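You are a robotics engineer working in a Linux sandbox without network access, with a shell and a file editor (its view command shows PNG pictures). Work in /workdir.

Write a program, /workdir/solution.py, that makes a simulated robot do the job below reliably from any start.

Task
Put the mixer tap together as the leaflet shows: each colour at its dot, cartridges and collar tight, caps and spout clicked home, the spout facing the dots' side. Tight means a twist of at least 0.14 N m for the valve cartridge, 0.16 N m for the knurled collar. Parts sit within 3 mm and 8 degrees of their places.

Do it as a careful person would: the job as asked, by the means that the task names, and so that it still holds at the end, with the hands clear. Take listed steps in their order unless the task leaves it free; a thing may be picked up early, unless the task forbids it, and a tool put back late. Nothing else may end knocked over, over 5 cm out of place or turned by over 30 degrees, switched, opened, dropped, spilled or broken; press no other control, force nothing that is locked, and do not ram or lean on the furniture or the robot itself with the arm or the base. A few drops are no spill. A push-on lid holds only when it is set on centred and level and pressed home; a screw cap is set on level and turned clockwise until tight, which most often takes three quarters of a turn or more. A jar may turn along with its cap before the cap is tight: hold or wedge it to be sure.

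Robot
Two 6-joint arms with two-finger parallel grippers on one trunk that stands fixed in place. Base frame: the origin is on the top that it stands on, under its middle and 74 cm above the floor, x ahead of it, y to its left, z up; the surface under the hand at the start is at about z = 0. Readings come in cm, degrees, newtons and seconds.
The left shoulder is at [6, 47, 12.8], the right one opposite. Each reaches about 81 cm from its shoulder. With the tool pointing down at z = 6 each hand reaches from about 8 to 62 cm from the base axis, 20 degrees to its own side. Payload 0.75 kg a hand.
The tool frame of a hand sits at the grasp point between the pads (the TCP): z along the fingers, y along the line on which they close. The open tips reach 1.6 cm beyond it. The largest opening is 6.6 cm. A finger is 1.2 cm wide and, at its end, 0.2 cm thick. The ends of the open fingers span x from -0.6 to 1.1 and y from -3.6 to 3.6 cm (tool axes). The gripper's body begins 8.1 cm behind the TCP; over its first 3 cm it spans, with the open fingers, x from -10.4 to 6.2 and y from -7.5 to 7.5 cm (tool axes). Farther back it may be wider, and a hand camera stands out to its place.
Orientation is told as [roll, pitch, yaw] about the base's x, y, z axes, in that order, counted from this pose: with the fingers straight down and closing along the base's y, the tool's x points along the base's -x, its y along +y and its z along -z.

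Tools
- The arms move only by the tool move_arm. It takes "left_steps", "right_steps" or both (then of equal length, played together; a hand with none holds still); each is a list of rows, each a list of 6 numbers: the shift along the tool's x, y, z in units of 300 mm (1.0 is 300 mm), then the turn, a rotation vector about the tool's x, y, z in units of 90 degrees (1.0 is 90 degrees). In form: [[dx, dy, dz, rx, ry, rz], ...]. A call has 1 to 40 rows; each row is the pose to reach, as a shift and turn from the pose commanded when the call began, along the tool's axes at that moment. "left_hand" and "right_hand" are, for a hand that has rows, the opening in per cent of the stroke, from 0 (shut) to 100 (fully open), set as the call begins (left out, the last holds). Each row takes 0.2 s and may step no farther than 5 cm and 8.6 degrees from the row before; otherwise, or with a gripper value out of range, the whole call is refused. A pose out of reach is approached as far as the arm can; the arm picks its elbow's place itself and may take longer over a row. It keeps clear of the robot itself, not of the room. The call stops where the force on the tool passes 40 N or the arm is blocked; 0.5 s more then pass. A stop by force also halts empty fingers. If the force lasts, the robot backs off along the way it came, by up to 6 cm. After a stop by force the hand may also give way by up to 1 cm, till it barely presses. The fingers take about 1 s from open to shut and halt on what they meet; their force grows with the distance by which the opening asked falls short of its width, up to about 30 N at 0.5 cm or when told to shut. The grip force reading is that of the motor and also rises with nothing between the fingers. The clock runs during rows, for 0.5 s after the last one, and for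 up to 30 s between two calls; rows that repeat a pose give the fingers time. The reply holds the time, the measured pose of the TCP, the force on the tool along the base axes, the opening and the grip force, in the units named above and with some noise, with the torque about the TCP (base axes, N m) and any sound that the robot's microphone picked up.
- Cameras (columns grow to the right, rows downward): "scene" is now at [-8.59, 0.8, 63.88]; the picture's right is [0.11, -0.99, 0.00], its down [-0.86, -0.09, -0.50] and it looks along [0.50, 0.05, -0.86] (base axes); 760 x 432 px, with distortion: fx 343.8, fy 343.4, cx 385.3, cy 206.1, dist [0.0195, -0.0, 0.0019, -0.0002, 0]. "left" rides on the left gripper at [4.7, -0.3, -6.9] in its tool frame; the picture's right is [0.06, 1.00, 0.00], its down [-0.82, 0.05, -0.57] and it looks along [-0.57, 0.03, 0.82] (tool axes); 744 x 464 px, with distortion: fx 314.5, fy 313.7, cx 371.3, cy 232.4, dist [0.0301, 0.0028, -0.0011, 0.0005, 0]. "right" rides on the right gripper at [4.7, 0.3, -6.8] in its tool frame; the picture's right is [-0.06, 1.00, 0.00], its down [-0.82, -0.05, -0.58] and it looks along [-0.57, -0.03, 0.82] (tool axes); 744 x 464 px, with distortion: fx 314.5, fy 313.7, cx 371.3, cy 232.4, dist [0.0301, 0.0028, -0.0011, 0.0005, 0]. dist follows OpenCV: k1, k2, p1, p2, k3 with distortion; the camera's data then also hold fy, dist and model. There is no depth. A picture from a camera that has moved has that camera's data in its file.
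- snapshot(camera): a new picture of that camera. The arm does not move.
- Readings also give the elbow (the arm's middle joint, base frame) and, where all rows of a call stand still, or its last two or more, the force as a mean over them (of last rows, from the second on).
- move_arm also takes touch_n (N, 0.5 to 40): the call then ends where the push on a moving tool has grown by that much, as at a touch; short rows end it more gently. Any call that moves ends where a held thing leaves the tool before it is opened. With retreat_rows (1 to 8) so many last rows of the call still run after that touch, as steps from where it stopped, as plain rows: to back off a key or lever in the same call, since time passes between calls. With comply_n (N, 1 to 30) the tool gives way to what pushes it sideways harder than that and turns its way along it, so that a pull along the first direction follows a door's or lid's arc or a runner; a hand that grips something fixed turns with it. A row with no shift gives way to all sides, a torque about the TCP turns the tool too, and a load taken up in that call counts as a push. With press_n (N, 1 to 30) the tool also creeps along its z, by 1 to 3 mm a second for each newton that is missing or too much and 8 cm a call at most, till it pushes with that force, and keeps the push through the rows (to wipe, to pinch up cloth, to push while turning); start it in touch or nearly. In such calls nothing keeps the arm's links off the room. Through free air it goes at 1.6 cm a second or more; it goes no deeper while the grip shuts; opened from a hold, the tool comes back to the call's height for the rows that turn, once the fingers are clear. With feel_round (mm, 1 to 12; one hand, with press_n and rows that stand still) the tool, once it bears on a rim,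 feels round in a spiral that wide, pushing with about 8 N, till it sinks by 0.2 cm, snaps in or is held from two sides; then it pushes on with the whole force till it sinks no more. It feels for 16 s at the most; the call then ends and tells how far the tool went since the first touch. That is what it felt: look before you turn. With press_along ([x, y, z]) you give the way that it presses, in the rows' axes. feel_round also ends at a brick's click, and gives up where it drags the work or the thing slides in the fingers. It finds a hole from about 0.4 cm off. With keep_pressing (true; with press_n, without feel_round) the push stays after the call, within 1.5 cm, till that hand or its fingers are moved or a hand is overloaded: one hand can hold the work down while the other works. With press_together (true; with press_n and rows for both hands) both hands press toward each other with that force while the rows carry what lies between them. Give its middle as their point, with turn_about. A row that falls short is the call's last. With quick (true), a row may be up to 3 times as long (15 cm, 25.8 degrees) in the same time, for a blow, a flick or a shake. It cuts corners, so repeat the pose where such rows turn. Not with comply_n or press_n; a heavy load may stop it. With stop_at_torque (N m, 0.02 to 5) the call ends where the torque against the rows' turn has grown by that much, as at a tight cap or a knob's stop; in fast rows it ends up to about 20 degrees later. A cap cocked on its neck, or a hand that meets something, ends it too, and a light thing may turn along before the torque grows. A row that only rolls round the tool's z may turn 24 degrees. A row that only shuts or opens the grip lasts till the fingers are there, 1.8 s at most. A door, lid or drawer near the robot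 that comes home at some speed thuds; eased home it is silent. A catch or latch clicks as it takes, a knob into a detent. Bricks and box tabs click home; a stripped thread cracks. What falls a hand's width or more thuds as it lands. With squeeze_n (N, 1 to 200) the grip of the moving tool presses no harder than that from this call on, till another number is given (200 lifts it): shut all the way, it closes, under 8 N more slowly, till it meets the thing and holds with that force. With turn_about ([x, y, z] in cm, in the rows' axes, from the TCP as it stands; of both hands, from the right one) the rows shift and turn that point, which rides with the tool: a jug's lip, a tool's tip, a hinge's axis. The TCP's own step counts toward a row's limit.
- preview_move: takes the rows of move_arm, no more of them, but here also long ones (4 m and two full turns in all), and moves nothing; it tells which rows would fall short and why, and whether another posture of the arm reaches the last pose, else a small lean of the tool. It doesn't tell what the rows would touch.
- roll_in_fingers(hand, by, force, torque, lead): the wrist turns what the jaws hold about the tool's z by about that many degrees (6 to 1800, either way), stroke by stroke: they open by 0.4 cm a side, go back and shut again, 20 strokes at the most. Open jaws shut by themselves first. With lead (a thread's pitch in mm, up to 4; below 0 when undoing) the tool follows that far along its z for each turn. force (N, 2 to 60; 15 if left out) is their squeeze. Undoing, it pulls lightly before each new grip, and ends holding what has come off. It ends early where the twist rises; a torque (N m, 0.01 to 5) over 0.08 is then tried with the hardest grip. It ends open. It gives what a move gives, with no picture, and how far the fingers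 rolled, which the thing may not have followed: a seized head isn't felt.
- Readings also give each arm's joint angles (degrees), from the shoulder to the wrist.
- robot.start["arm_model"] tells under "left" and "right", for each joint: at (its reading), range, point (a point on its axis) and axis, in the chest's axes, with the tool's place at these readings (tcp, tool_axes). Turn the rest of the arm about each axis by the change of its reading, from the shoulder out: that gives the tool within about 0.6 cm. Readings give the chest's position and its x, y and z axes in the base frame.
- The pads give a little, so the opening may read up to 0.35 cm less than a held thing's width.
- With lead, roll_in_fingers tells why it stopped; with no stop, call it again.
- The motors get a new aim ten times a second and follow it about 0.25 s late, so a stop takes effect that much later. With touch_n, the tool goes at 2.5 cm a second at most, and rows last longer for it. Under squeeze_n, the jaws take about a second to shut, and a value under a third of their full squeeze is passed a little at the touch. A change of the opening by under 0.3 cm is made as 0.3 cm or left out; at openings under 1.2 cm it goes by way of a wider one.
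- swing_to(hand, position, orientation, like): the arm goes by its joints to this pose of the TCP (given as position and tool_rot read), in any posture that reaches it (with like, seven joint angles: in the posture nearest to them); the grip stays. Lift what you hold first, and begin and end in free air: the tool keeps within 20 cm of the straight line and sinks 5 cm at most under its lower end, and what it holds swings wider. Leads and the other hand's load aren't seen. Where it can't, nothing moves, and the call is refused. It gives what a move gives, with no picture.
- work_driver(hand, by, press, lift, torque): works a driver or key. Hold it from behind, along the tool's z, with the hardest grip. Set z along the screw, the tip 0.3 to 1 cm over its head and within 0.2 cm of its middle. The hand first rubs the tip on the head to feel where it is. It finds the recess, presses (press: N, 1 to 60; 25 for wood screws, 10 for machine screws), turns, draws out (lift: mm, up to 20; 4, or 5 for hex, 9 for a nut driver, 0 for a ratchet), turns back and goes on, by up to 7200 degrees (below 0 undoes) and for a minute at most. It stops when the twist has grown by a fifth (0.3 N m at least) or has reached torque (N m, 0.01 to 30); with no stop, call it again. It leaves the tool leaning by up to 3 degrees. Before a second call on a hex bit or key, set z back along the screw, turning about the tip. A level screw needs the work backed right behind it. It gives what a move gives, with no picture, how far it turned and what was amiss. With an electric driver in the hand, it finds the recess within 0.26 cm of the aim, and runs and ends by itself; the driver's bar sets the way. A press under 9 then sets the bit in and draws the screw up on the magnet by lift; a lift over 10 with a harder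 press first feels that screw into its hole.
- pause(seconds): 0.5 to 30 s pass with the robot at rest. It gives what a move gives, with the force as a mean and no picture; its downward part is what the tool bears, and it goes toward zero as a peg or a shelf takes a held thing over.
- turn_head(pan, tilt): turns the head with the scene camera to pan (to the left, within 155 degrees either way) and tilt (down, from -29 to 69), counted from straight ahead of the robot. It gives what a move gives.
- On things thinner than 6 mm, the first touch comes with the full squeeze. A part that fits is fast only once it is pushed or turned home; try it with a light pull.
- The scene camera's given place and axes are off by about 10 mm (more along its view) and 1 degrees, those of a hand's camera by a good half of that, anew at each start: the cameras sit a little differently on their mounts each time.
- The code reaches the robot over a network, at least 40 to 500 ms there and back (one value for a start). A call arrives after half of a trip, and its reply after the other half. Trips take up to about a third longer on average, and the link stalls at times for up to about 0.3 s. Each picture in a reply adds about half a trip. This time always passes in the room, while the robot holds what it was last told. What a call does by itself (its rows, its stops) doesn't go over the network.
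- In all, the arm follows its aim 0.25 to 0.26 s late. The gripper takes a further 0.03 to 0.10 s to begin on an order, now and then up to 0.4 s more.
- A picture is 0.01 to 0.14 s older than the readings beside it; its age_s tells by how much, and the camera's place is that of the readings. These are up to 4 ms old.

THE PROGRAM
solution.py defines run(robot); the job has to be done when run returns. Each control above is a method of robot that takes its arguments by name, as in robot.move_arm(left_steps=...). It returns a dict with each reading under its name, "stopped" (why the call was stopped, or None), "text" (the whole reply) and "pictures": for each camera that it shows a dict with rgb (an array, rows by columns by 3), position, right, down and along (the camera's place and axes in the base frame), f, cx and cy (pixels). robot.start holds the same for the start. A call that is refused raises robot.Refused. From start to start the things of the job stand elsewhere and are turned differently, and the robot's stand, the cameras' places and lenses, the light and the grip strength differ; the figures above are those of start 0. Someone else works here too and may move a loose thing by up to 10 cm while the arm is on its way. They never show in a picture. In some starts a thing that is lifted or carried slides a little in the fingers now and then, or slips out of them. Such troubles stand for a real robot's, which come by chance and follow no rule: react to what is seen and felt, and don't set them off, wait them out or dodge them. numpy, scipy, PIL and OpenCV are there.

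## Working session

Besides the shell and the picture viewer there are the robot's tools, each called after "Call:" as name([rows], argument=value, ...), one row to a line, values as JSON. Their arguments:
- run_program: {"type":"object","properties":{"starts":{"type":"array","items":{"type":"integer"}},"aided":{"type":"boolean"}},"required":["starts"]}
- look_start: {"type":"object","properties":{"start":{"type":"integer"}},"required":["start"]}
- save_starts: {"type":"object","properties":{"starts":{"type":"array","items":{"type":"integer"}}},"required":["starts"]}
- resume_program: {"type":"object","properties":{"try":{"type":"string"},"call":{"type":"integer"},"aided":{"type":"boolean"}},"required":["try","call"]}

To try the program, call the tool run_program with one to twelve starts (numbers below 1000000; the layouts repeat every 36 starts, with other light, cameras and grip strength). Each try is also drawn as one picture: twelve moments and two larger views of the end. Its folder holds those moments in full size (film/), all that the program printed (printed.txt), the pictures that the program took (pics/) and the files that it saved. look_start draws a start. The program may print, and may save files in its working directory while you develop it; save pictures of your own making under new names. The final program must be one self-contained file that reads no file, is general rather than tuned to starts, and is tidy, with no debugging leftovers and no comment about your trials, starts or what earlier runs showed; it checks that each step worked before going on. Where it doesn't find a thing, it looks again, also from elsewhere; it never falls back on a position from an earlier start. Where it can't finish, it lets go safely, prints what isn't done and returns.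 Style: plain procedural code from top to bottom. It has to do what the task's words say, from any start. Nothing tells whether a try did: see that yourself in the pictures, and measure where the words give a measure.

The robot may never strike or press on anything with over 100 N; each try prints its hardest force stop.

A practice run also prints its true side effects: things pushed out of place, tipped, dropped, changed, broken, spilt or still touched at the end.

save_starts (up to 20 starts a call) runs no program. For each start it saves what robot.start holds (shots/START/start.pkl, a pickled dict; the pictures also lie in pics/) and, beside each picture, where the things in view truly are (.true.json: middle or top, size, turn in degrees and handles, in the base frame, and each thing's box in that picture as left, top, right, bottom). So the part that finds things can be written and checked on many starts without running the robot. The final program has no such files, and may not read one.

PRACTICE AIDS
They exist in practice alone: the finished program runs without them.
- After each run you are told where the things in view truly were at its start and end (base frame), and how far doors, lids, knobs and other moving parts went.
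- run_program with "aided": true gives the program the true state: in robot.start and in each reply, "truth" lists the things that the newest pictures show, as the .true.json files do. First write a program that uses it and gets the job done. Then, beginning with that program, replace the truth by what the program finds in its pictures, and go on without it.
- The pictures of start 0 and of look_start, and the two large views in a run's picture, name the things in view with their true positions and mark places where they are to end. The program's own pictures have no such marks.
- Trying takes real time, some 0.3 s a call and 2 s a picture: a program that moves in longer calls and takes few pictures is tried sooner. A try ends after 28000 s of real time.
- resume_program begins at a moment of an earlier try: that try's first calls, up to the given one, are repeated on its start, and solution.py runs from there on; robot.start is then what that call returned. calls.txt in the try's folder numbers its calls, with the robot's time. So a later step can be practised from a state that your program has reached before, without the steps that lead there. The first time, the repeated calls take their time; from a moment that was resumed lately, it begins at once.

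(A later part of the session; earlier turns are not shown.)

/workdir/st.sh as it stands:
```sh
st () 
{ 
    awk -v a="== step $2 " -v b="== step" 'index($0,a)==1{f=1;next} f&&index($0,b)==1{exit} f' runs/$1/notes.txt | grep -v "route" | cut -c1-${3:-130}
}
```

```bash
cd /workdir; python3 an.py 056 | cut -c1-260; . ./st.sh; for s in 119 122 123; do st 056_start$s 14 200 | tail -7; done; st 056_start115 11 220
```

```text
056_start113  17 calls 1293 cpu 143 | 1:seeal FAILED1,found again1,relay2 | 2:redge relay2 | 3:bldge relay2 | 
056_start114  17 calls 1221 cpu 125 | 3:bldge turned1230 | 12:stner FAILED1,found again1 | 
056_start115  99 calls 1211 cpu 169 | 0:seeal FAILED1,found again1 | 9:hadle FAILED1 | 11:blcap pecks1,FAILED3,found again2,relay3,NOSNAP | Not done: blue cap at the blue boss; strainer at the middle boss; bush at the middle boss; spout seal at the middle boss
056_start116  17 calls 1304 cpu 128 | 1:seeal FAILED1 | 3:bldge turned1200 | 12:stner FAILED1,found again1 | 
056_start117  17 calls 1281 cpu 127 | 2:redge relay2,turned1215 | 15:colar turned1515 | 
056_start118  17 calls 1290 cpu 127 | 2:redge relay2 | 3:bldge turned1230 | 12:stner shift[0.  0.  0.3] | 15:colar turned1215 | 
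056_start119  14 calls 1049 cpu 114 | 2:redge relay2 | 10:recap pecks3 | 14:speal STOP1 | in likeness_in_hand
    squash = np.diag([1, (ARM[hand]['width'] + 0.1) / PARTS['spout seal']['width'] if load['name'] == 'spout seal' else 1, 1, 1])
                                                                                      ~~~~^^^^^^^^
TypeError: 'NoneType' object is not subscriptable
056_start120  17 calls 1393 cpu 149 | 2:redge STOP1,turned1320 | 3:bldge relay2 | 4:baing FAILED3,STOP3,relay4 | 14:speal STOP1,found again1 | 15:colar turned1230 | 
056_start121  17 calls 1212 cpu 125 | 12:stner FAILED1 | 
056_start122  14 calls 1088 cpu 134 | 2:redge FAILED1,relay2 | 3:bldge turned1245 | 14:speal STOP1 | in likeness_in_hand
    squash = np.diag([1, (ARM[hand]['width'] + 0.1) / PARTS['spout seal']['width'] if load['name'] == 'spout seal' else 1, 1, 1])
                                                                                      ~~~~^^^^^^^^
TypeError: 'NoneType' object is not subscriptable
056_start123  14 calls 978 cpu 113 | 3:bldge turned1245 | 6:shoud pecks1 | 9:hadle pecks1 | 14:speal STOP1 | in likeness_in_hand
    squash = np.diag([1, (ARM[hand]['width'] + 0.1) / PARTS['spout seal']['width'] if load['name'] == 'spout seal' else 1, 1, 1])
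                                                                                      ~~~~^^^^^^^^
TypeError: 'NoneType' object is not subscriptable
056_start124  17 calls 1249 cpu 127 | 15:colar turned1395 | 
  locate [-0.02  0.    0.  ] 0.80
  at [ 0.03  0.1  -0.05]
  shut 1.76
  in hand [0. 0. 0.] 1.05 w 1.76 
  DROPPED spout seal [34.32  3.19  6.95] 0.0 1076
STOP left ["left joints allow a turn about the tool's z of: [180.0, -160.0]", 'stopped in row 32 (left hand): the held thing left the tool; the commanded pose is now the measured one']
  down 7.10 [0. 0.] [-0.02 -0.    0.14] [ 0.1  -0.1   0.59] [-0.8  0.3 -1.8] 0.52 0.32 0.59
  locate [-0.02 -0.01  0.  ] 0.72
  at [-0.03  0.01  0.05]
  shut 1.77
  in hand [0. 0. 0.] 0.78 w 1.77 
  DROPPED spout seal [24.87 -2.14  6.96] 0.4 1112
STOP left ["left joints allow a turn about the tool's z of: [200.0, -150.0]", 'stopped in row 22 (left hand): the held thing left the tool; the commanded pose is now the measured one']
  down 7.11 [0. 0.] [ 0.   -0.02  0.06] [ 0.06 -0.19  0.55] [ 1.  -3.2 -1.8] 0.37 0.63 0.55
  locate [ 0.03 -0.02  0.  ] 0.69
  at [0.03 0.03 0.08]
  shut 1.77
  in hand [0. 0. 0.] 0.80 w 1.77 
  DROPPED spout seal [34.18  2.85  7.09] 0.6 1003
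STOP left ["left joints allow a turn about the tool's z of: [180.0, -160.0]", 'stopped in row 26 (left hand): the held thing left the tool; the commanded pose is now the measured one']
  down 7.16 [0. 0.] [ 0.03 -0.01  0.02] [ 0.16 -0.19  0.31] [ 2.7 -3.8 -1.9] 0.21 0.27 0.31
blue cap blue left [ 8.92 22.76] cost 4.7 head -135 pitch -20 w 1.8 ('relay', array([42. , -5.6,  0. ]))
  locate [0.1  0.05 0.  ] 0.65
  locate [ 0.02 -0.02  0.  ] 0.67
  at [-0.04 -0.    0.02]
  shut 1.66
blue cap blue right [42.  -5.6] cost 0.0 head 45 pitch 0 w 1.8 
  locate [0.18 0.47 0.  ] 0.01
  FAILED [41.88 -5.6   5.32] 
  found again [-29.5   30.58   0.  ]
blue cap blue left [12.5  24.98] cost 4.5 head -135 pitch -10 w 1.8 ('relay', array([39.6, -3.2,  0. ]))
  locate [ 0.16 -0.12  0.  ] 0.44
  locate [-0.04  0.    0.  ] 0.41
  at [0.01 0.03 0.02]
  shut 1.79
  in hand [0. 0. 0.] 0.92 w 1.79 
blue cap blue right [39.6 -3.2] cost 0.0 head 45 pitch 0 w 1.8 
  locate [-0.16  0.36  0.  ] 0.47
  locate [ 0.1  -0.06  0.  ] 0.39
  at [ 0.05 -0.03  0.05]
  shut 1.12
  FAILED [39.52 -2.93  0.32] 
blue cap blue right [39.54 -2.9 ] cost 2.1 head 90 pitch 0 w 1.8 
  locate [-0.65 -0.46  0.  ] 0.48
  locate [0.02 0.08 0.  ] 0.41
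  at [0.03 0.02 0.08]
  shut 1.72
  in hand [0. 0. 0.] 0.77 w 1.72 
  down 10.54 [0. 0.] [-0.01  0.    0.  ] [-0.07  0.05  0.4 ] [-0.1  0.6  4.2] 0.4 0.4 0.4
  in hand [0. 0. 0.] 0.88 w 1.69 
  down 10.54 [-0.06  0.05] [0.02 0.04 0.01] [-0.03  0.03  0.19] [-1.5 -2.4 -1.7] 0.21 0.19 0.19
  last 
  placed 
  press 0.5 [ 0.04  0.09 -0.16] [1.9 3.3 1.4] [-0.14  0.05  0.04]
  press 0.9 [ 0.08  0.09 -0.44] [1.1 2.3 1.7] [-0.15  0.08 -0.01]
  press 1.3 [ 0.03  0.03 -0.64] [0.8 2.2 8.3] [-0.22  0.11  0.  ]
  press 1.7 [ 0.03  0.04 -0.64] [ 0.2  0.1 12.3] [-0.28  0.11  0.07]
  press 2.1 [ 0.03  0.04 -0.64] [-0.4 -0.2 16.1] [-0.28  0.16  0.  ]
  press 2.5 [ 0.04  0.05 -0.64] [-1.8 -2.7 19.2] [-0.33  0.2   0.07]
  press 2.9 [ 0.04  0.05 -0.65] [-3.7 -5.6 24.5] [-0.4   0.24  0.02]
  press 3.3 [ 0.05  0.05 -0.66] [-3.5 -5.9 30.5] [-0.46  0.3   0.03]
  placed 
blue cap blue right [28.95 -9.47] cost 5.6 head 59 pitch 0 w 1.8 ('relay', array([42. , -5.6,  0. ]))
  locate [-0.05 -0.23  0.  ] 0.20
  FAILED [28.93 -9.58 15.6 ] 
  found again [ 36.78 -31.03 -10.37]
```

```bash
cd /workdir; cat src/f_job.py
```

```text
# ---------------------------------------------------------------- the job

PARKED = (24, 8, 22, 0, 0)
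LOOKOUTS = [PARKED, (33, 20, 20, -30, 15), (44, 15, 23, 0, -5), (42, 40, 22, 10, -10), (44, 60, 21, -10, 0),
            (38, 68, 20, -40, -10), (38, 55, 20, -100, -10), (32, 30, 20, -120, 0), (30, 45, 21, -50, 25),
            (28, 40, 20, 50, -25), (36, 64, 20, 65, 10), (27, 62, 20, 150, 0), (36, 10, 20, 150, -10)]
WAYPOINTS = [(40, 55, 17, 0, 0), (36, 25, 19, 0, 0)]
WORKING_HEADING, HOVER, LIFT, ENTRY, RELAY_COST = 45, 5.0, 3.0, 1.4, 4.0

# For each part: the fingertips' height over its foot, its width there and the squeeze; then the heights of its foot
# as it passes each rim of what it goes onto, as it is let go, and at home.
PARTS = {name: dict(zip(('tip', 'width', 'squeeze', 'rims', 'release', 'home'), values)) for name, values in {
    'seat seal': (0.42, 1.8, 5, [6.4], 5.98, 4.4),
    'red cartridge': (1.35, 2.7, 20, [6.4], 5.75, 5.7), 'blue cartridge': (1.35, 2.7, 20, [6.4], 5.75, 5.7),
    'base ring': (0.27, 4.6, 10, [11.0, 7.6, 6.4], 4.6, 4.4), 'shroud': (2.0, 4.0, 26, [11.0, 8.0, 6.4], 5.4, 5.2),
    'handle': (0.9, 2.2, 26, [11.0], 8.75, 8.6),
    'red cap': (0.3, 1.8, 28, [11.0], 10.45, 10.4), 'blue cap': (0.3, 1.8, 28, [11.0], 10.45, 10.4),
    'strainer': (0.4, 2.5, 24, [7.4], 7.0, 4.4), 'bush': (0.65, 2.5, 26, [7.4], 6.8, 5.2),
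    'spout seal': (0.45, 2.5, 2.5, [7.4], 7.1, 6.6), 'collar': (0.6, 4.4, 15, [7.4], 6.75, 6.7),
    'spout': (0, 1.8, 30, [7.8], 5.6, 5.4)}.items()}
# For the parts that sink into a bore: the opening, and the fingertips' height over the foot, to feel that they are down.
SUNKEN = {'seat seal': (0, 0.85), 'strainer': (0, 1.8), 'bush': (1.4, 1.85), 'spout seal': (1.85, 0.8)}
DROOP = frame(p=2.6 * UP) @ frame(turn(1, 5)) @ frame(p=-2.6 * UP)  # how the loose spout leans in the collar
SLIPS = np.stack(np.meshgrid(np.arange(-10, 11), [0], np.arange(-10, 11), indexing='ij'), -1)[:, 0] / 10
PECKS = 0.075 * np.sqrt(np.arange(22))[:, None] * turn(2, 137.5 * np.arange(22))[..., 0]  # a spiral of places to try
LEAFLET = [('seat seal', 'red'), ('seat seal', 'blue'), ('red cartridge', 'red'), ('blue cartridge', 'blue'),
           ('base ring', 'red'), ('base ring', 'blue'), ('shroud', 'red'), ('shroud', 'blue'),
           ('handle', 'red'), ('handle', 'blue'), ('red cap', 'red'), ('blue cap', 'blue'),
           ('strainer', 'middle'), ('bush', 'middle'), ('spout seal', 'middle'), ('collar', 'middle'), ('spout', 'middle')]


def begin(robot):
    for hand in SIDE:
        mount = np.linalg.inv(read_tool(hand, robot.start)) @ stated_pose(robot.start['pictures'][hand])
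        ARM[hand] = {'base': np.eye(4), 'offset': np.zeros(6), 'tips': frame(p=[0.38, 0, 1.72]),
                     'stated mount': mount, 'mount': mount, 'load': None}
        take_readings(hand, robot.start)
        ARM[hand]['command'] = ARM[hand]['q']
        anchor(robot, hand)
        follow(robot, hand, sweep(ARM[hand]['q'], aloft(hand, *PARKED)))


def tour(hand):
    """Joint angles from which a hand's camera sees the whole table: the lookouts, and halfway to each."""
    corners = np.array([aloft(hand, *lookout) for lookout in LOOKOUTS + [PARKED]])
    return np.stack([(corners[:-1] + corners[1:]) / 2, corners[1:]], 1).reshape(-1, 6)


def survey(robot):
    """Find the tap and its parts in pictures by both hands; if something is missing, again from twice as many places."""
    for step in (2, 1):
        views = []
        for hand in SIDE:
            for q in tour(hand)[step - 1::step]:
                follow(robot, hand, sweep(ARM[hand]['q'], q))
                views.append(look(robot, hand))
        WORLD.clear()
        with suppress(ValueError, IndexError):  # too few features to work with
            calibrate(views)
            find_tap(views)
        if 'tap' in WORLD:
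            find_rack(views)
            WORLD['things'] = find_things(views, [name for name, _ in LEAFLET])
            note('survey', len(WORLD['things']), [(t['name'], '%.2f' % t['score']) for t in WORLD['things'][-4:]], DEBUG['tap'][0], DEBUG['rack'])  # DEBUG
            if len(WORLD['things']) == len(LEAFLET):
                break


def travel(robot, hand, goal):
    """Go through free air to the joint angles, with the other arm parked."""
    for other in SIDE:
        if other != hand and np.abs(ARM[other]['q'] - aloft(other, *PARKED)).max() > 3:
            go(robot, other, aloft(other, *PARKED), anyhow=True)
    return go(robot, hand, goal)


def go(robot, hand, goal, anyhow=False):
    arm, load = ARM[hand], ARM[hand]['load']
    anchor(robot, hand)
    points = carry(load['held'], filling(SHAPES[load['name']], 0.8)) if load else np.zeros((0, 3))
    corners, free = route(hand, goal, arm['width'], obstacles(load), points)
    note('  route', hand, len(corners), 'lack %.1f gap %.1f' % DEBUG['lack'], np.array([tips(hand, q)[2, 3] for q in corners]))  # DEBUG
    if not free and not anyhow:
        return False
    for corner in corners:
        if np.abs(corner - arm['q']).max() > 0.8 and not follow(robot, hand, sweep(arm['q'], corner)):
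            return False
    return True


def measure_seats(robot):
    """Where each arm finds each boss that it can work on: by a look from close by, turned as it will work there,
    and by a touch on its rim."""
    WORLD['seats'] = {}
    for hand in SIDE:
        for boss, y in sorted(WORLD['bosses'].items(), key=lambda item: SIDE[hand] * item[1]):
            shape, seat = SHAPES[boss + ' boss'], WORLD['tap'] @ frame(p=[0, y, 0])
            rim = tip_frame(shape[0]['T'][:3, 3] + shape[0]['height'] * UP, SIDE[hand] * WORKING_HEADING)
            if not np.isfinite(strain(hand, shifted(seat @ rim, np.outer([0, 2.2, 4.5], UP))).max()):
                continue
            jaws(robot, hand, 4.6)
            travel(robot, hand, joints_for(hand, backed(seat @ rim, 2.2)))
            view = look(robot, hand)
            log('seat', view, boss=boss)  # DEBUG
            seat, score = fit(shape, seat, [view], sliding(1.2), 0.12)
            note('seat', hand, boss, (seat - WORLD['tap'] @ frame(p=[0, y, 0]))[:3, 3], '%.2f' % score)  # DEBUG
            if score > 0.15:
                jaws(robot, hand, 2 * shape[0]['hole'] + 0.2)
                settle(robot, hand, backed(seat @ rim, 0.7), 0.1)
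                height = feel_height(robot, hand, seat @ rim)
                WORLD['seats'][hand, boss] = fit(shape, shifted(seat, height * UP), [view], sliding(0.4), 0.1, rounds=4)[0]
                slide(robot, hand, backed(tips(hand), 3))


def locate(thing, view, reach):
    """Measure a thing from close by. Returns whether it is still there, and lies much as it did."""
    name, upright = thing['name'], thing['pose'][2, 2] > 0.7
    shape, typical = SHAPES[name], TYPICAL_LIKENESS[name]
    turns = 8 * reach * (name in ('handle', 'spout') or not upright)
    spans = np.array(sliding(reach, turns), float)
    if name == 'spout':
        spans[:2, :3] = thing['pose'][:3, :2].T * [[0.3 * reach], [reach]] * [1, 1, 0]
    pose, score = fit(shape, thing['pose'], [view], spans, 0.12, rounds=3)
    note('  locate', (pose - thing['pose'])[:3, 3], '%.2f' % score)  # DEBUG
    log('locate', view, name=name, pose=pose)  # DEBUG
    if score < 0.9 * typical and name != 'spout' and pose[2, 3] < 4:
        other, better = recognise(name, middle_of(name, pose) * [1, 1, 0], [view], 2)
        if better > max(1.2 * score, 0.75 * typical):
            note('  lies otherwise', (other - thing['pose'])[:3, 3], '%.2f' % better)  # DEBUG
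            thing.update(pose=other, lost=False)
            return False
    thing['lost'] = score < (0.3 if thing.get('sought') else 0.5) * typical
    if not thing['lost']:
        thing['pose'] = pose
    return not thing['lost']


def likeness_in_hand(robot, hand):
    """How well a new picture shows the load at each shift along the pads."""
    load, view = ARM[hand]['load'], look(robot, hand)
    squash = np.diag([1, (ARM[hand]['width'] + 0.1) / PARTS['spout seal']['width'] if load['name'] == 'spout seal' else 1, 1, 1])
    scores = likeness(SHAPES[load['name']], tips(hand) @ shifted(squash @ load['gripped'], SLIPS.reshape(-1, 3)), [view], (), 0.15)
    log('held', view, name=load['name'], pose=tips(hand) @ load['gripped'])  # DEBUG
    return np.maximum(scores / max(scores.max(), 0.25) - 0.3, 0).reshape(SLIPS.shape[:2])


def check_load(robot, hand):
    """Measure how far the load has slid in the fingers, by how it looks now and how it looked when it was gripped."""
    load = ARM[hand]['load']
    match = cv2.filter2D(likeness_in_hand(robot, hand), -1, load['first look'], borderType=cv2.BORDER_CONSTANT)
    slip = SLIPS.reshape(-1, 3)[((match + 0.3) * np.exp(-np.abs(SLIPS) @ [0.3, 0, 0.1])).argmax()]
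    note('  in hand', slip, '%.2f' % (match.max() / (1e-9 + (load['first look'] ** 2).sum())), 'w', ARM[hand]['width'], truth_of(robot, hand, load, False))  # DEBUG
    load['held'] = shifted(load['gripped'], slip)


def sight_spigot(robot, hand, seat):
    """Measure with the other hand's camera how the held spout's spigot hangs over the collar. Returns whether both are seen."""
    load, watcher, views = ARM[hand]['load'], next(other for other in SIDE if other != hand), []
    resting, collar = load['pose'], shifted(seat, (PARTS['collar']['home'] - 0.5) * UP)
    load['pose'] = tips(hand) @ load['held']
    jaws(robot, watcher, FULL_OPENING)
    for q in viewpoints(watcher, seat[:3, 3] + 8.6 * UP):
        if go(robot, watcher, q):
            views.append(look(robot, watcher))
    pose, load['pose'] = load['pose'], resting
    if not views:
        return False
    hanging = moved(SHAPES['spigot'], frame(p=-arch(75)))
    top = fit(hanging, pose @ frame(p=arch(75)), views, np.diag([0, 0, 1.6, 10, 10, 0])[2:5], 0.2, rounds=1)[0]
    spigot, score = fit(SHAPES['spigot'], top @ frame(p=-arch(75)), views, np.diag([0.3, 0.3, 0.3, 2.4, 2.4, 0])[:5], 0.15, rounds=4)
    seen, also = fit(SHAPES['collar'], collar, views, sliding(0.8) + [[0, 0, 0.4, 0, 0, 0]], 0.12, moved(SHAPES['spigot'], spigot), 4)
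    note('  spigot', (spigot - pose)[:3, 3], 'tilt', np.degrees(spigot[:2, 2]), '%.2f' % score, 'collar', (seen - collar)[:3, 3], '%.2f' % also, 'w', ARM[hand]['width'])  # DEBUG
    for view in views:  # DEBUG
        log('watch', view, name='spigot', pose=spigot)  # DEBUG
        log('watch', view, name='collar', pose=seen)  # DEBUG
    load['held'] = np.linalg.inv(tips(hand)) @ shifted(spigot, (collar - seen)[:3, 3])
    return min(score, also) > 0.12


def grasp(robot, thing, move):
    """Go to the thing and close the fingers on it. Returns whether they hold it."""
    hand, grip, squeeze = move['hand'], move['grip'], PARTS[thing['name']]['squeeze']
    thing['pose'], ARM[hand]['grip'] = thing['pose'] @ move['turn'], grip
    jaws(robot, hand, grip['opening'])
    if not travel(robot, hand, joints_for(hand, backed(thing['pose'] @ grip['T'], HOVER))):
        return False
    for reach, back in ((1.5, 2.2), (0.4, 0.7)):
        if not locate(thing, look(robot, hand), reach):
            return False
        if not settle(robot, hand, backed(thing['pose'] @ grip['T'], back), 0.1 * back + 0.03):
            return False
    if abs(lower(robot, hand, thing['pose'] @ grip['T'])) > 0.22:
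        return False
    note('  at', (np.linalg.inv(thing['pose'] @ grip['T']) @ tips(hand))[:3, 3])  # DEBUG
    jaws(robot, hand, 0, squeeze)
    note('  shut', ARM[hand]['width'])  # DEBUG
    if not -0.5 - 0.9 * (thing['name'] == 'spout seal') < ARM[hand]['width'] - grip['width'] < 0.3:
        return False
    held = np.linalg.inv(tips(hand)) @ thing['pose']
    held[1, 3] -= (held @ grip['T'])[1, 3]
    thing.update(held=held, gripped=held, width=ARM[hand]['width'], failed=[], sought=False)
    ARM[hand]['load'] = thing
    thing['first look'] = likeness_in_hand(robot, hand)
    return True


def let_go(robot, hand, back):
    """Open the fingers a little and draw back along them."""
    ARM[hand]['load'], grip = None, ARM[hand]['grip']
    relax(robot, hand)
    jaws(robot, hand, max(ARM[hand]['width'] + 0.6, min(grip['width'] + 0.9, grip['opening'])))
    slide(robot, hand, backed(tips(hand), back))


def set_down(robot, hand, place):
    load = ARM[hand]['load']
    if travel(robot, hand, joints_for(hand, shifted(place, LIFT * UP) @ np.linalg.inv(load['held']))):
        check_load(robot, hand)
        if settle(robot, hand, shifted(place, (0.7 + 2.3 * (load['name'] == 'spout')) * UP) @ np.linalg.inv(load['held']), 0.12):
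            lower(robot, hand, place @ np.linalg.inv(load['held']))
    if ARM[hand]['load']:
        load['pose'] = place
    let_go(robot, hand, HOVER)


def press_home(robot, hand):
    """Push straight down, step by step, till it clicks."""
    arm, start, drift = ARM[hand], tips(hand), np.zeros(3)
    for depth in np.arange(0.5, 4.2, 0.4):
        if clicked() or arm['force'][2] > 30:
            break
        q = joints_for(hand, shifted(start, -depth * UP - drift))
        drive(robot, hand, [q + leads(hand, q)[0]] * 2)
        drift += (tips(hand) - start)[:3, 3] * [0.7, 0.7, 0]
        note('  press', '%.1f' % depth, (tips(hand) - start)[:3, 3], arm['force'], arm['torque'])  # DEBUG
    relax(robot, hand)


def work_down(robot, hand, seat):
    """Lower the load onto a boss, feeling for the way past each rim. Returns whether it got down to where it is let go."""
    load = ARM[hand]['load']
    part = PARTS[load['name']]

    def at(height, offset=0):
        return shifted(seat, height * UP + offset) @ np.linalg.inv(load['held'])
    seat = inject(seat, load)  # DEBUG
    for rim in part['rims']:
        for attempt, offset in enumerate(PECKS):
            if attempt or rim == part['rims'][0]:
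                if not slide(robot, hand, at(rim + 1.2)):
                    return False
                if load['name'] != 'spout':
                    check_load(robot, hand)
                elif not sight_spigot(robot, hand, seat):
                    return False
            release = part['release'] + max(part['tip'] - (at(0) - seat)[2, 3], 0)  # the fingertips go no lower than planned
            depth = max(rim - 0.55, release)
            if depth > rim - 0.15 or not settle(robot, hand, at(rim + 0.3, offset), 0.05):
                return False
            above = (tips(hand) - at(rim + 0.3, offset))[:3, 3]  # DEBUG
            if load['name'] != 'spout':
                wriggle(robot, hand, at(depth, offset), 0.13)
            short = lower(robot, hand, at(depth, offset))
            note('  down %.2f' % depth, offset[:2], above, (tips(hand) - at(depth, offset))[:3, 3], ARM[hand]['force'], *DEBUG['shorts'])  # DEBUG
            if short < 0.2 + 0.01 * attempt:
                break
        else:
            return False
        seat = shifted(seat, (tips(hand) - at(depth))[:3, 3] * [1, 1, 0])
    if depth > release:
        lower(robot, hand, at(release))
        note('  down', (tips(hand) - at(release))[:3, 3], ARM[hand]['force'], *DEBUG['shorts'])  # DEBUG
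    if ARM[hand]['load'] and load['name'] != 'spout':  # DEBUG
        log('last', look(robot, hand), name=load['name'], pose=tips(hand) @ load['held'])  # DEBUG
        note('  last', truth_of(robot, hand, load, False))  # DEBUG
    return ARM[hand]['load'] is load


def insert(robot, hand, boss, angle):
    """Bring the load down onto its boss and let it go there. If it won't go down, lift it off again."""
    load = ARM[hand]['load']
    part, seat = PARTS[load['name']], WORLD['seats'].get((hand, boss), WORLD['tap']) @ yawed(angle)
    entry = shifted(seat, (part['rims'][0] + ENTRY) * UP) @ np.linalg.inv(load['held'])
    if not travel(robot, hand, joints_for(hand, entry)):
        return False
    if not work_down(robot, hand, seat):
        slide(robot, hand, shifted(tips(hand), (entry - tips(hand))[2, 3] * UP))
        return False
    let_go(robot, hand, max(part['rims'][0] + ENTRY - part['release'], 3))
    load['pose'] = shifted(seat, part['home'] * UP)
    log('placed', look(robot, hand), name=load['name'], pose=load['pose'], boss=boss)  # DEBUG
    note('  placed', truth_of(robot, hand, load, False))  # DEBUG
    return True


def over(hand, thing, height):
    """The fingertips' frame, pointing straight down, at a height over the foot of a thing."""
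    return tip_frame(thing['pose'][:3, 3] + height * UP, heading_of(tips(hand)) + 180)


def tamp(robot, hand, thing):
    """Push a part down in its bore with the fingertips, and stir it if it resists. Returns whether it is down."""
    opening, height = SUNKEN[thing['name']]
    top, short = over(hand, thing, height), 0
    jaws(robot, hand, opening, 10)
    for radius in (0, 0.3, 0.45):
        settle(robot, hand, backed(top, short + 0.3 if radius else 2.4), 0.06)
        if radius:
            wriggle(robot, hand, backed(top, max(short - 0.8, 0)), radius)
        short = min(lower(robot, hand, top), 2.4)
        note('  tamp', (tips(hand) - top)[:3, 3], ARM[hand]['force'], ARM[hand]['width'], *DEBUG['shorts'])  # DEBUG
        if short < 0.4:
            break
    else:
        thing['pose'] = shifted(thing['pose'], (height + short - SHAPES[thing['name']][0]['height']) * UP)
    slide(robot, hand, backed(top, 4.2))
    jaws(robot, hand, 3.5)
    return short < 0.4


def in_place(robot, hand, thing, boss):
    """Whether pictures from two sides show a thing at home. If not, note that it is caught higher up, or gone."""
    name, views = thing['name'], [look(robot, hand)]
    slide(robot, hand, tips(hand) @ yawed(-80 * SIDE[hand]))
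    views.append(look(robot, hand))
    others = [s for other in WORLD['things'] if other.get('fitted') for s in moved(SHAPES[other['name']], other['pose'])]
    others += moved(SHAPES[boss + ' boss'], WORLD['seats'][hand, boss])
    turns = 8 * (name == 'handle')
    home = fit(SHAPES[name], thing['pose'], views, sliding(0.3, turns) + [[0, 0, 0.3, 0, 0, 0]], 0.15, others)[1]
    pose, caught = fit(SHAPES[name], shifted(thing['pose'], 2.5 * UP), views, sliding(0.6, turns) + [[0, 0, 1.7, 0, 0, 0]], 0.2, others, 2)
    note('  in place %.2f caught %.2f' % (home, caught), (pose - thing['pose'])[:3, 3], truth_of(robot, hand, thing, False))  # DEBUG
    for view in views:  # DEBUG
        log('in place', view, name=name, pose=thing['pose'], boss=boss, others=others)  # DEBUG
    if name not in SUNKEN and caught > max(1.1 * home, 0.9 * TYPICAL_LIKENESS[name]):
        thing['pose'] = pose
        return False
    return home > 0.4 * TYPICAL_LIKENESS[name] or not search(robot, thing, gone=False)


def click_cap(robot, hand, cap):
    """Press a cap home with the tips of the shut fingers. Returns whether it has clicked."""
    if not clicked():
        top = over(hand, cap, 1.2)
        jaws(robot, hand, 0, 10)
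        if settle(robot, hand, backed(top, 0.5), 0.08) and slide(robot, hand, top, 0.3):
            press_home(robot, hand)
        slide(robot, hand, backed(top, 2.5))
    log('pressed', look(robot, hand), name=cap['name'], pose=cap['pose'])  # DEBUG
    note('  placed', truth_of(robot, hand, cap, False))  # DEBUG
    return clicked()


def tighten(robot, hand, thing, boss):
    """Screw a thing down by quarter turns of the wrist, till the twist has shown in two grips that it is tight."""
    arm, seat, part = ARM[hand], WORLD['seats'][hand, boss], PARTS[thing['name']]
    heading = heading_of(seat) + SIDE[hand] * 90 + 45
    hold = tip_frame(seat[:3, 3] + 6.9 * UP, heading) @ frame(p=arm['tips'][:3, 3] * [1, 1, 0])
    roll, turned, tight = np.eye(6)[5] * SIDE[hand], 0, 0
    jaws(robot, hand, part['width'] + 0.9)
    travel(robot, hand, joints_for(hand, backed(hold, 3.5)))
    settle(robot, hand, backed(hold, 2), 0.1)
    twists = []  # DEBUG
    while turned < 2000 and tight < 2:
        settle(robot, hand, hold, 0.15)
        jaws(robot, hand, 0, 19 if thing['name'] == 'collar' else 25)
        twists.append('w%.2f z%.2f' % (arm['width'], tips(hand)[2, 3] - hold[2, 3]))  # DEBUG
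        if arm['width'] < 0.7 * part['width']:
            jaws(robot, hand, part['width'] + 0.8)
            break
        start, step = arm['command'], 90 if turned < 900 else 15 if tight else 30
        for angle in range(step, 91, step):
            drive(robot, hand, [start + angle * roll] * 2)
            turned, twist = turned + step, arm['torque'][2]
            twists.append('%.2f' % twist)  # DEBUG
            if twist >= 0.25:
                break
        tight += twist >= 0.25
        drive(robot, hand, [arm['command'] - 15 * max(twist - 0.05, 0) * roll])
        jaws(robot, hand, part['width'] + 0.8)
        drive(robot, hand, [start])
    slide(robot, hand, backed(tips(hand), 4.5))
    thing['pose'] = shifted(thing['pose'], -0.5 * (tight == 2) * UP)
    note('  screwed', turned, ' '.join(twists))  # DEBUG
    log('screwed', look(robot, hand), name=thing['name'], pose=thing['pose'], boss=boss)  # DEBUG
    note('  placed', truth_of(robot, hand, thing, False))  # DEBUG
    return tight == 2 and turned > 500


def finish_spout(robot, spout):
    """Turn the spout toward the dots, in as many grips as that takes, and then click it home."""
    def askew():
        return wrap(heading_of(WORLD['tap']) + 180 - heading_of(spout['pose']))
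    spout['pose'] = spout['pose'] @ DROOP
    for _ in range(8):
        move = plan_swivel(spout, askew())
        if move is None:
            break
        hand, last, home = move['hand'], move['angle'] == askew(), False
        note('swivel', hand, '%.0f of %.0f' % (move['angle'], askew()), 'cost %.1f' % move['cost'], describe(spout['pose'] @ move['grip']['T']))  # DEBUG
        if grasp(robot, spout, move):
            ARM[hand]['load'], angle = None, askew() if last else move['angle']
            axis = WORLD['seats'].get((hand, 'middle'), WORLD['tap'])
            turns = axis @ yawed(np.linspace(0, angle, int(abs(angle) / 2.5) + 2)) @ np.linalg.inv(axis)
            start = tips(hand)  # DEBUG
            follow(robot, hand, joints_for(hand, turns @ tips(hand)))
            note('  turned %.1f' % angle, (tips(hand) - turns[-1] @ start)[:3, 3], ARM[hand]['force'])  # DEBUG
            spout['pose'] = turns[-1] @ spout['pose']
            if last and abs(angle) < 5:
                settle(robot, hand, spout['pose'] @ np.linalg.inv(DROOP) @ np.linalg.inv(spout['pose']) @ tips(hand), 0.1)
                spy(robot, hand, 'straight', spout)  # DEBUG
                press_home(robot, hand)
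                home = clicked()
                spout['pose'] = spout['pose'] @ np.linalg.inv(DROOP) if home else spout['pose']
        elif spout['lost']:
            break
        let_go(robot, hand, HOVER)
        found = locate(spout, look(robot, hand), 0.8)
        spy(robot, hand, 'released', spout)  # DEBUG
        note('  placed', truth_of(robot, hand, spout, False), 'askew %.1f' % askew())  # DEBUG
        if home:
            return found and clicked() and abs(askew()) < 7
    return False


def search(robot, thing, gone=True):
    """Look for a thing round its last place; if it is known to be gone from there, then farther off and less choosily."""
    others = [other for other in WORLD['things'] if other is not thing]
    spot, views = thing['pose'][:3, 3] * [1, 1, 0], []

    def off_sight(choice):
        camera = flange(choice[0], choice[1]) @ ARM[choice[0]]['mount']
        sight = spot - camera[:3, 3]
        return length(sight) * (3 - 2 * sight @ camera[:3, 2] / length(sight))
    choices = sorted([(hand, q) for hand in SIDE for q in tour(hand)], key=off_sight)
    stages = [(choices[:6], 14, [0.75, 0.6]), (choices[6:14], 25, [0.75, 0.48]), (choices[14::2], 200, [0.75, 0.42])]
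    for group, radius, standards in stages if gone else [(choices[:6], 14, [0.75])]:
        for hand, q in sorted(group, key=lambda choice: (choice[0], choice[1][5])):
            travel(robot, hand, q)
            views.append(without_edges_of(obstacles(thing).data, look(robot, hand)))
            log('search', views[-1], name=thing['name'], pose=thing['pose'])  # DEBUG
        found = find_things(views, [thing['name']], others, length(TABLE - spot) < radius, standards=standards)
        if found:
            note('  found again', (found[0]['pose'] - thing['pose'])[:3, 3])  # DEBUG
            thing.update(pose=found[0]['pose'], lost=False, sought=True)
            return True
    return False


def secure(robot, hand, thing, boss):
    """Finish the fitting of a thing that has been let go on its boss. Returns whether it then sits as it should."""
    name = thing['name']
    if name == 'spout':
        return finish_spout(robot, thing)
    if 'cap' in name:
        return click_cap(robot, hand, thing)
    if 'cartridge' in name or name == 'collar':
        return tighten(robot, hand, thing, boss)
    return (name not in SUNKEN or tamp(robot, hand, thing)) and in_place(robot, hand, thing, boss)


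def install(robot, name, boss):
    """Fetch a part, by way of other places on the table if need be, and fit it. Returns whether that worked."""
    loose = [thing for thing in WORLD['things'] if thing['name'] == name and not thing.get('fitted')]
    if not loose:
        loose = [{'name': name, 'pose': WORLD['tap'], 'lost': True}]
        WORLD['things'] += loose
    thing = max(loose, key=lambda thing: (np.linalg.inv(WORLD['tap']) @ thing['pose'])[1, 3] * WORLD['bosses'][boss])
    SOUNDS.clear()
    for _ in range(14):
        if thing.get('lost') and not search(robot, thing):
            return False
        move = plan(thing, boss)
        if move is None:
            return False
        hand = move['hand']
        note(name, boss, hand, thing['pose'][:2, 3], 'cost %.1f' % move['cost'], describe(thing['pose'] @ move['turn'] @ move['grip']['T']), 'w', move['grip']['width'], '' if move['place'] is None else ('relay', move['place'][:3, 3]))  # DEBUG
        if not grasp(robot, thing, move):
            note('  FAILED', tips(hand)[:3, 3], truth_of(robot, hand, thing))  # DEBUG
            if not thing.get('lost'):
                thing['failed'] = thing.get('failed', []) + [(hand, thing['pose'] @ move['grip']['T'])]
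                let_go(robot, hand, 3)
            continue
        spy(robot, hand, 'gripped')  # DEBUG
        if name == 'spout':  # it is heavy: till it has been measured, reckon that it hangs lower
            thing['held'] = thing['held'] @ frame(p=-UP)
        lifted = slide(robot, hand, shifted(tips(hand), (LIFT + 1.7 * (name == 'spout')) * UP))
        spy(robot, hand, 'lifted')  # DEBUG
        if lifted and move['place'] is None and insert(robot, hand, boss, move['angle']):
            thing['fitted'] = secure(robot, hand, thing, boss)
            if thing['fitted'] or name == 'spout':
                return thing['fitted']
        if ARM[hand]['load']:
            set_down(robot, hand, thing['pose'] if move['place'] is None else move['place'])
    return False


def withdraw(robot):
    """Put back whatever a hand still holds, and take both hands clear of the work."""
    for hand in SIDE:
        if ARM[hand]['load']:
            set_down(robot, hand, ARM[hand]['load']['pose'])
    for hand in SIDE:
        go(robot, hand, aloft(hand, *PARKED), anyhow=True)


def run(robot):
    steps = list(LEAFLET)
    try:
        begin(robot)
        survey(robot)
        if 'things' in WORLD:
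            furnish()
            measure_seats(robot)
            checkpoint(robot, 0)  # DEBUG
            if 'work' in globals(): return work(robot, 0)  # DEBUG
            while steps and install(robot, *steps[0]):
                steps.pop(0)
                checkpoint(robot, len(LEAFLET) - len(steps))  # DEBUG
            if steps: checkpoint(robot, 99)  # DEBUG
        else:
            print('The tap body was not found.')
    except (robot.Refused, ValueError) as error:
        print('The work was broken off:', error)
        import traceback; traceback.print_exc()  # DEBUG
    if 'fixtures' in WORLD:
        with suppress(robot.Refused):
            withdraw(robot)
    if steps:
        print('Not done:', '; '.join(f'{name} at the {boss} boss' for name, boss in steps))
```

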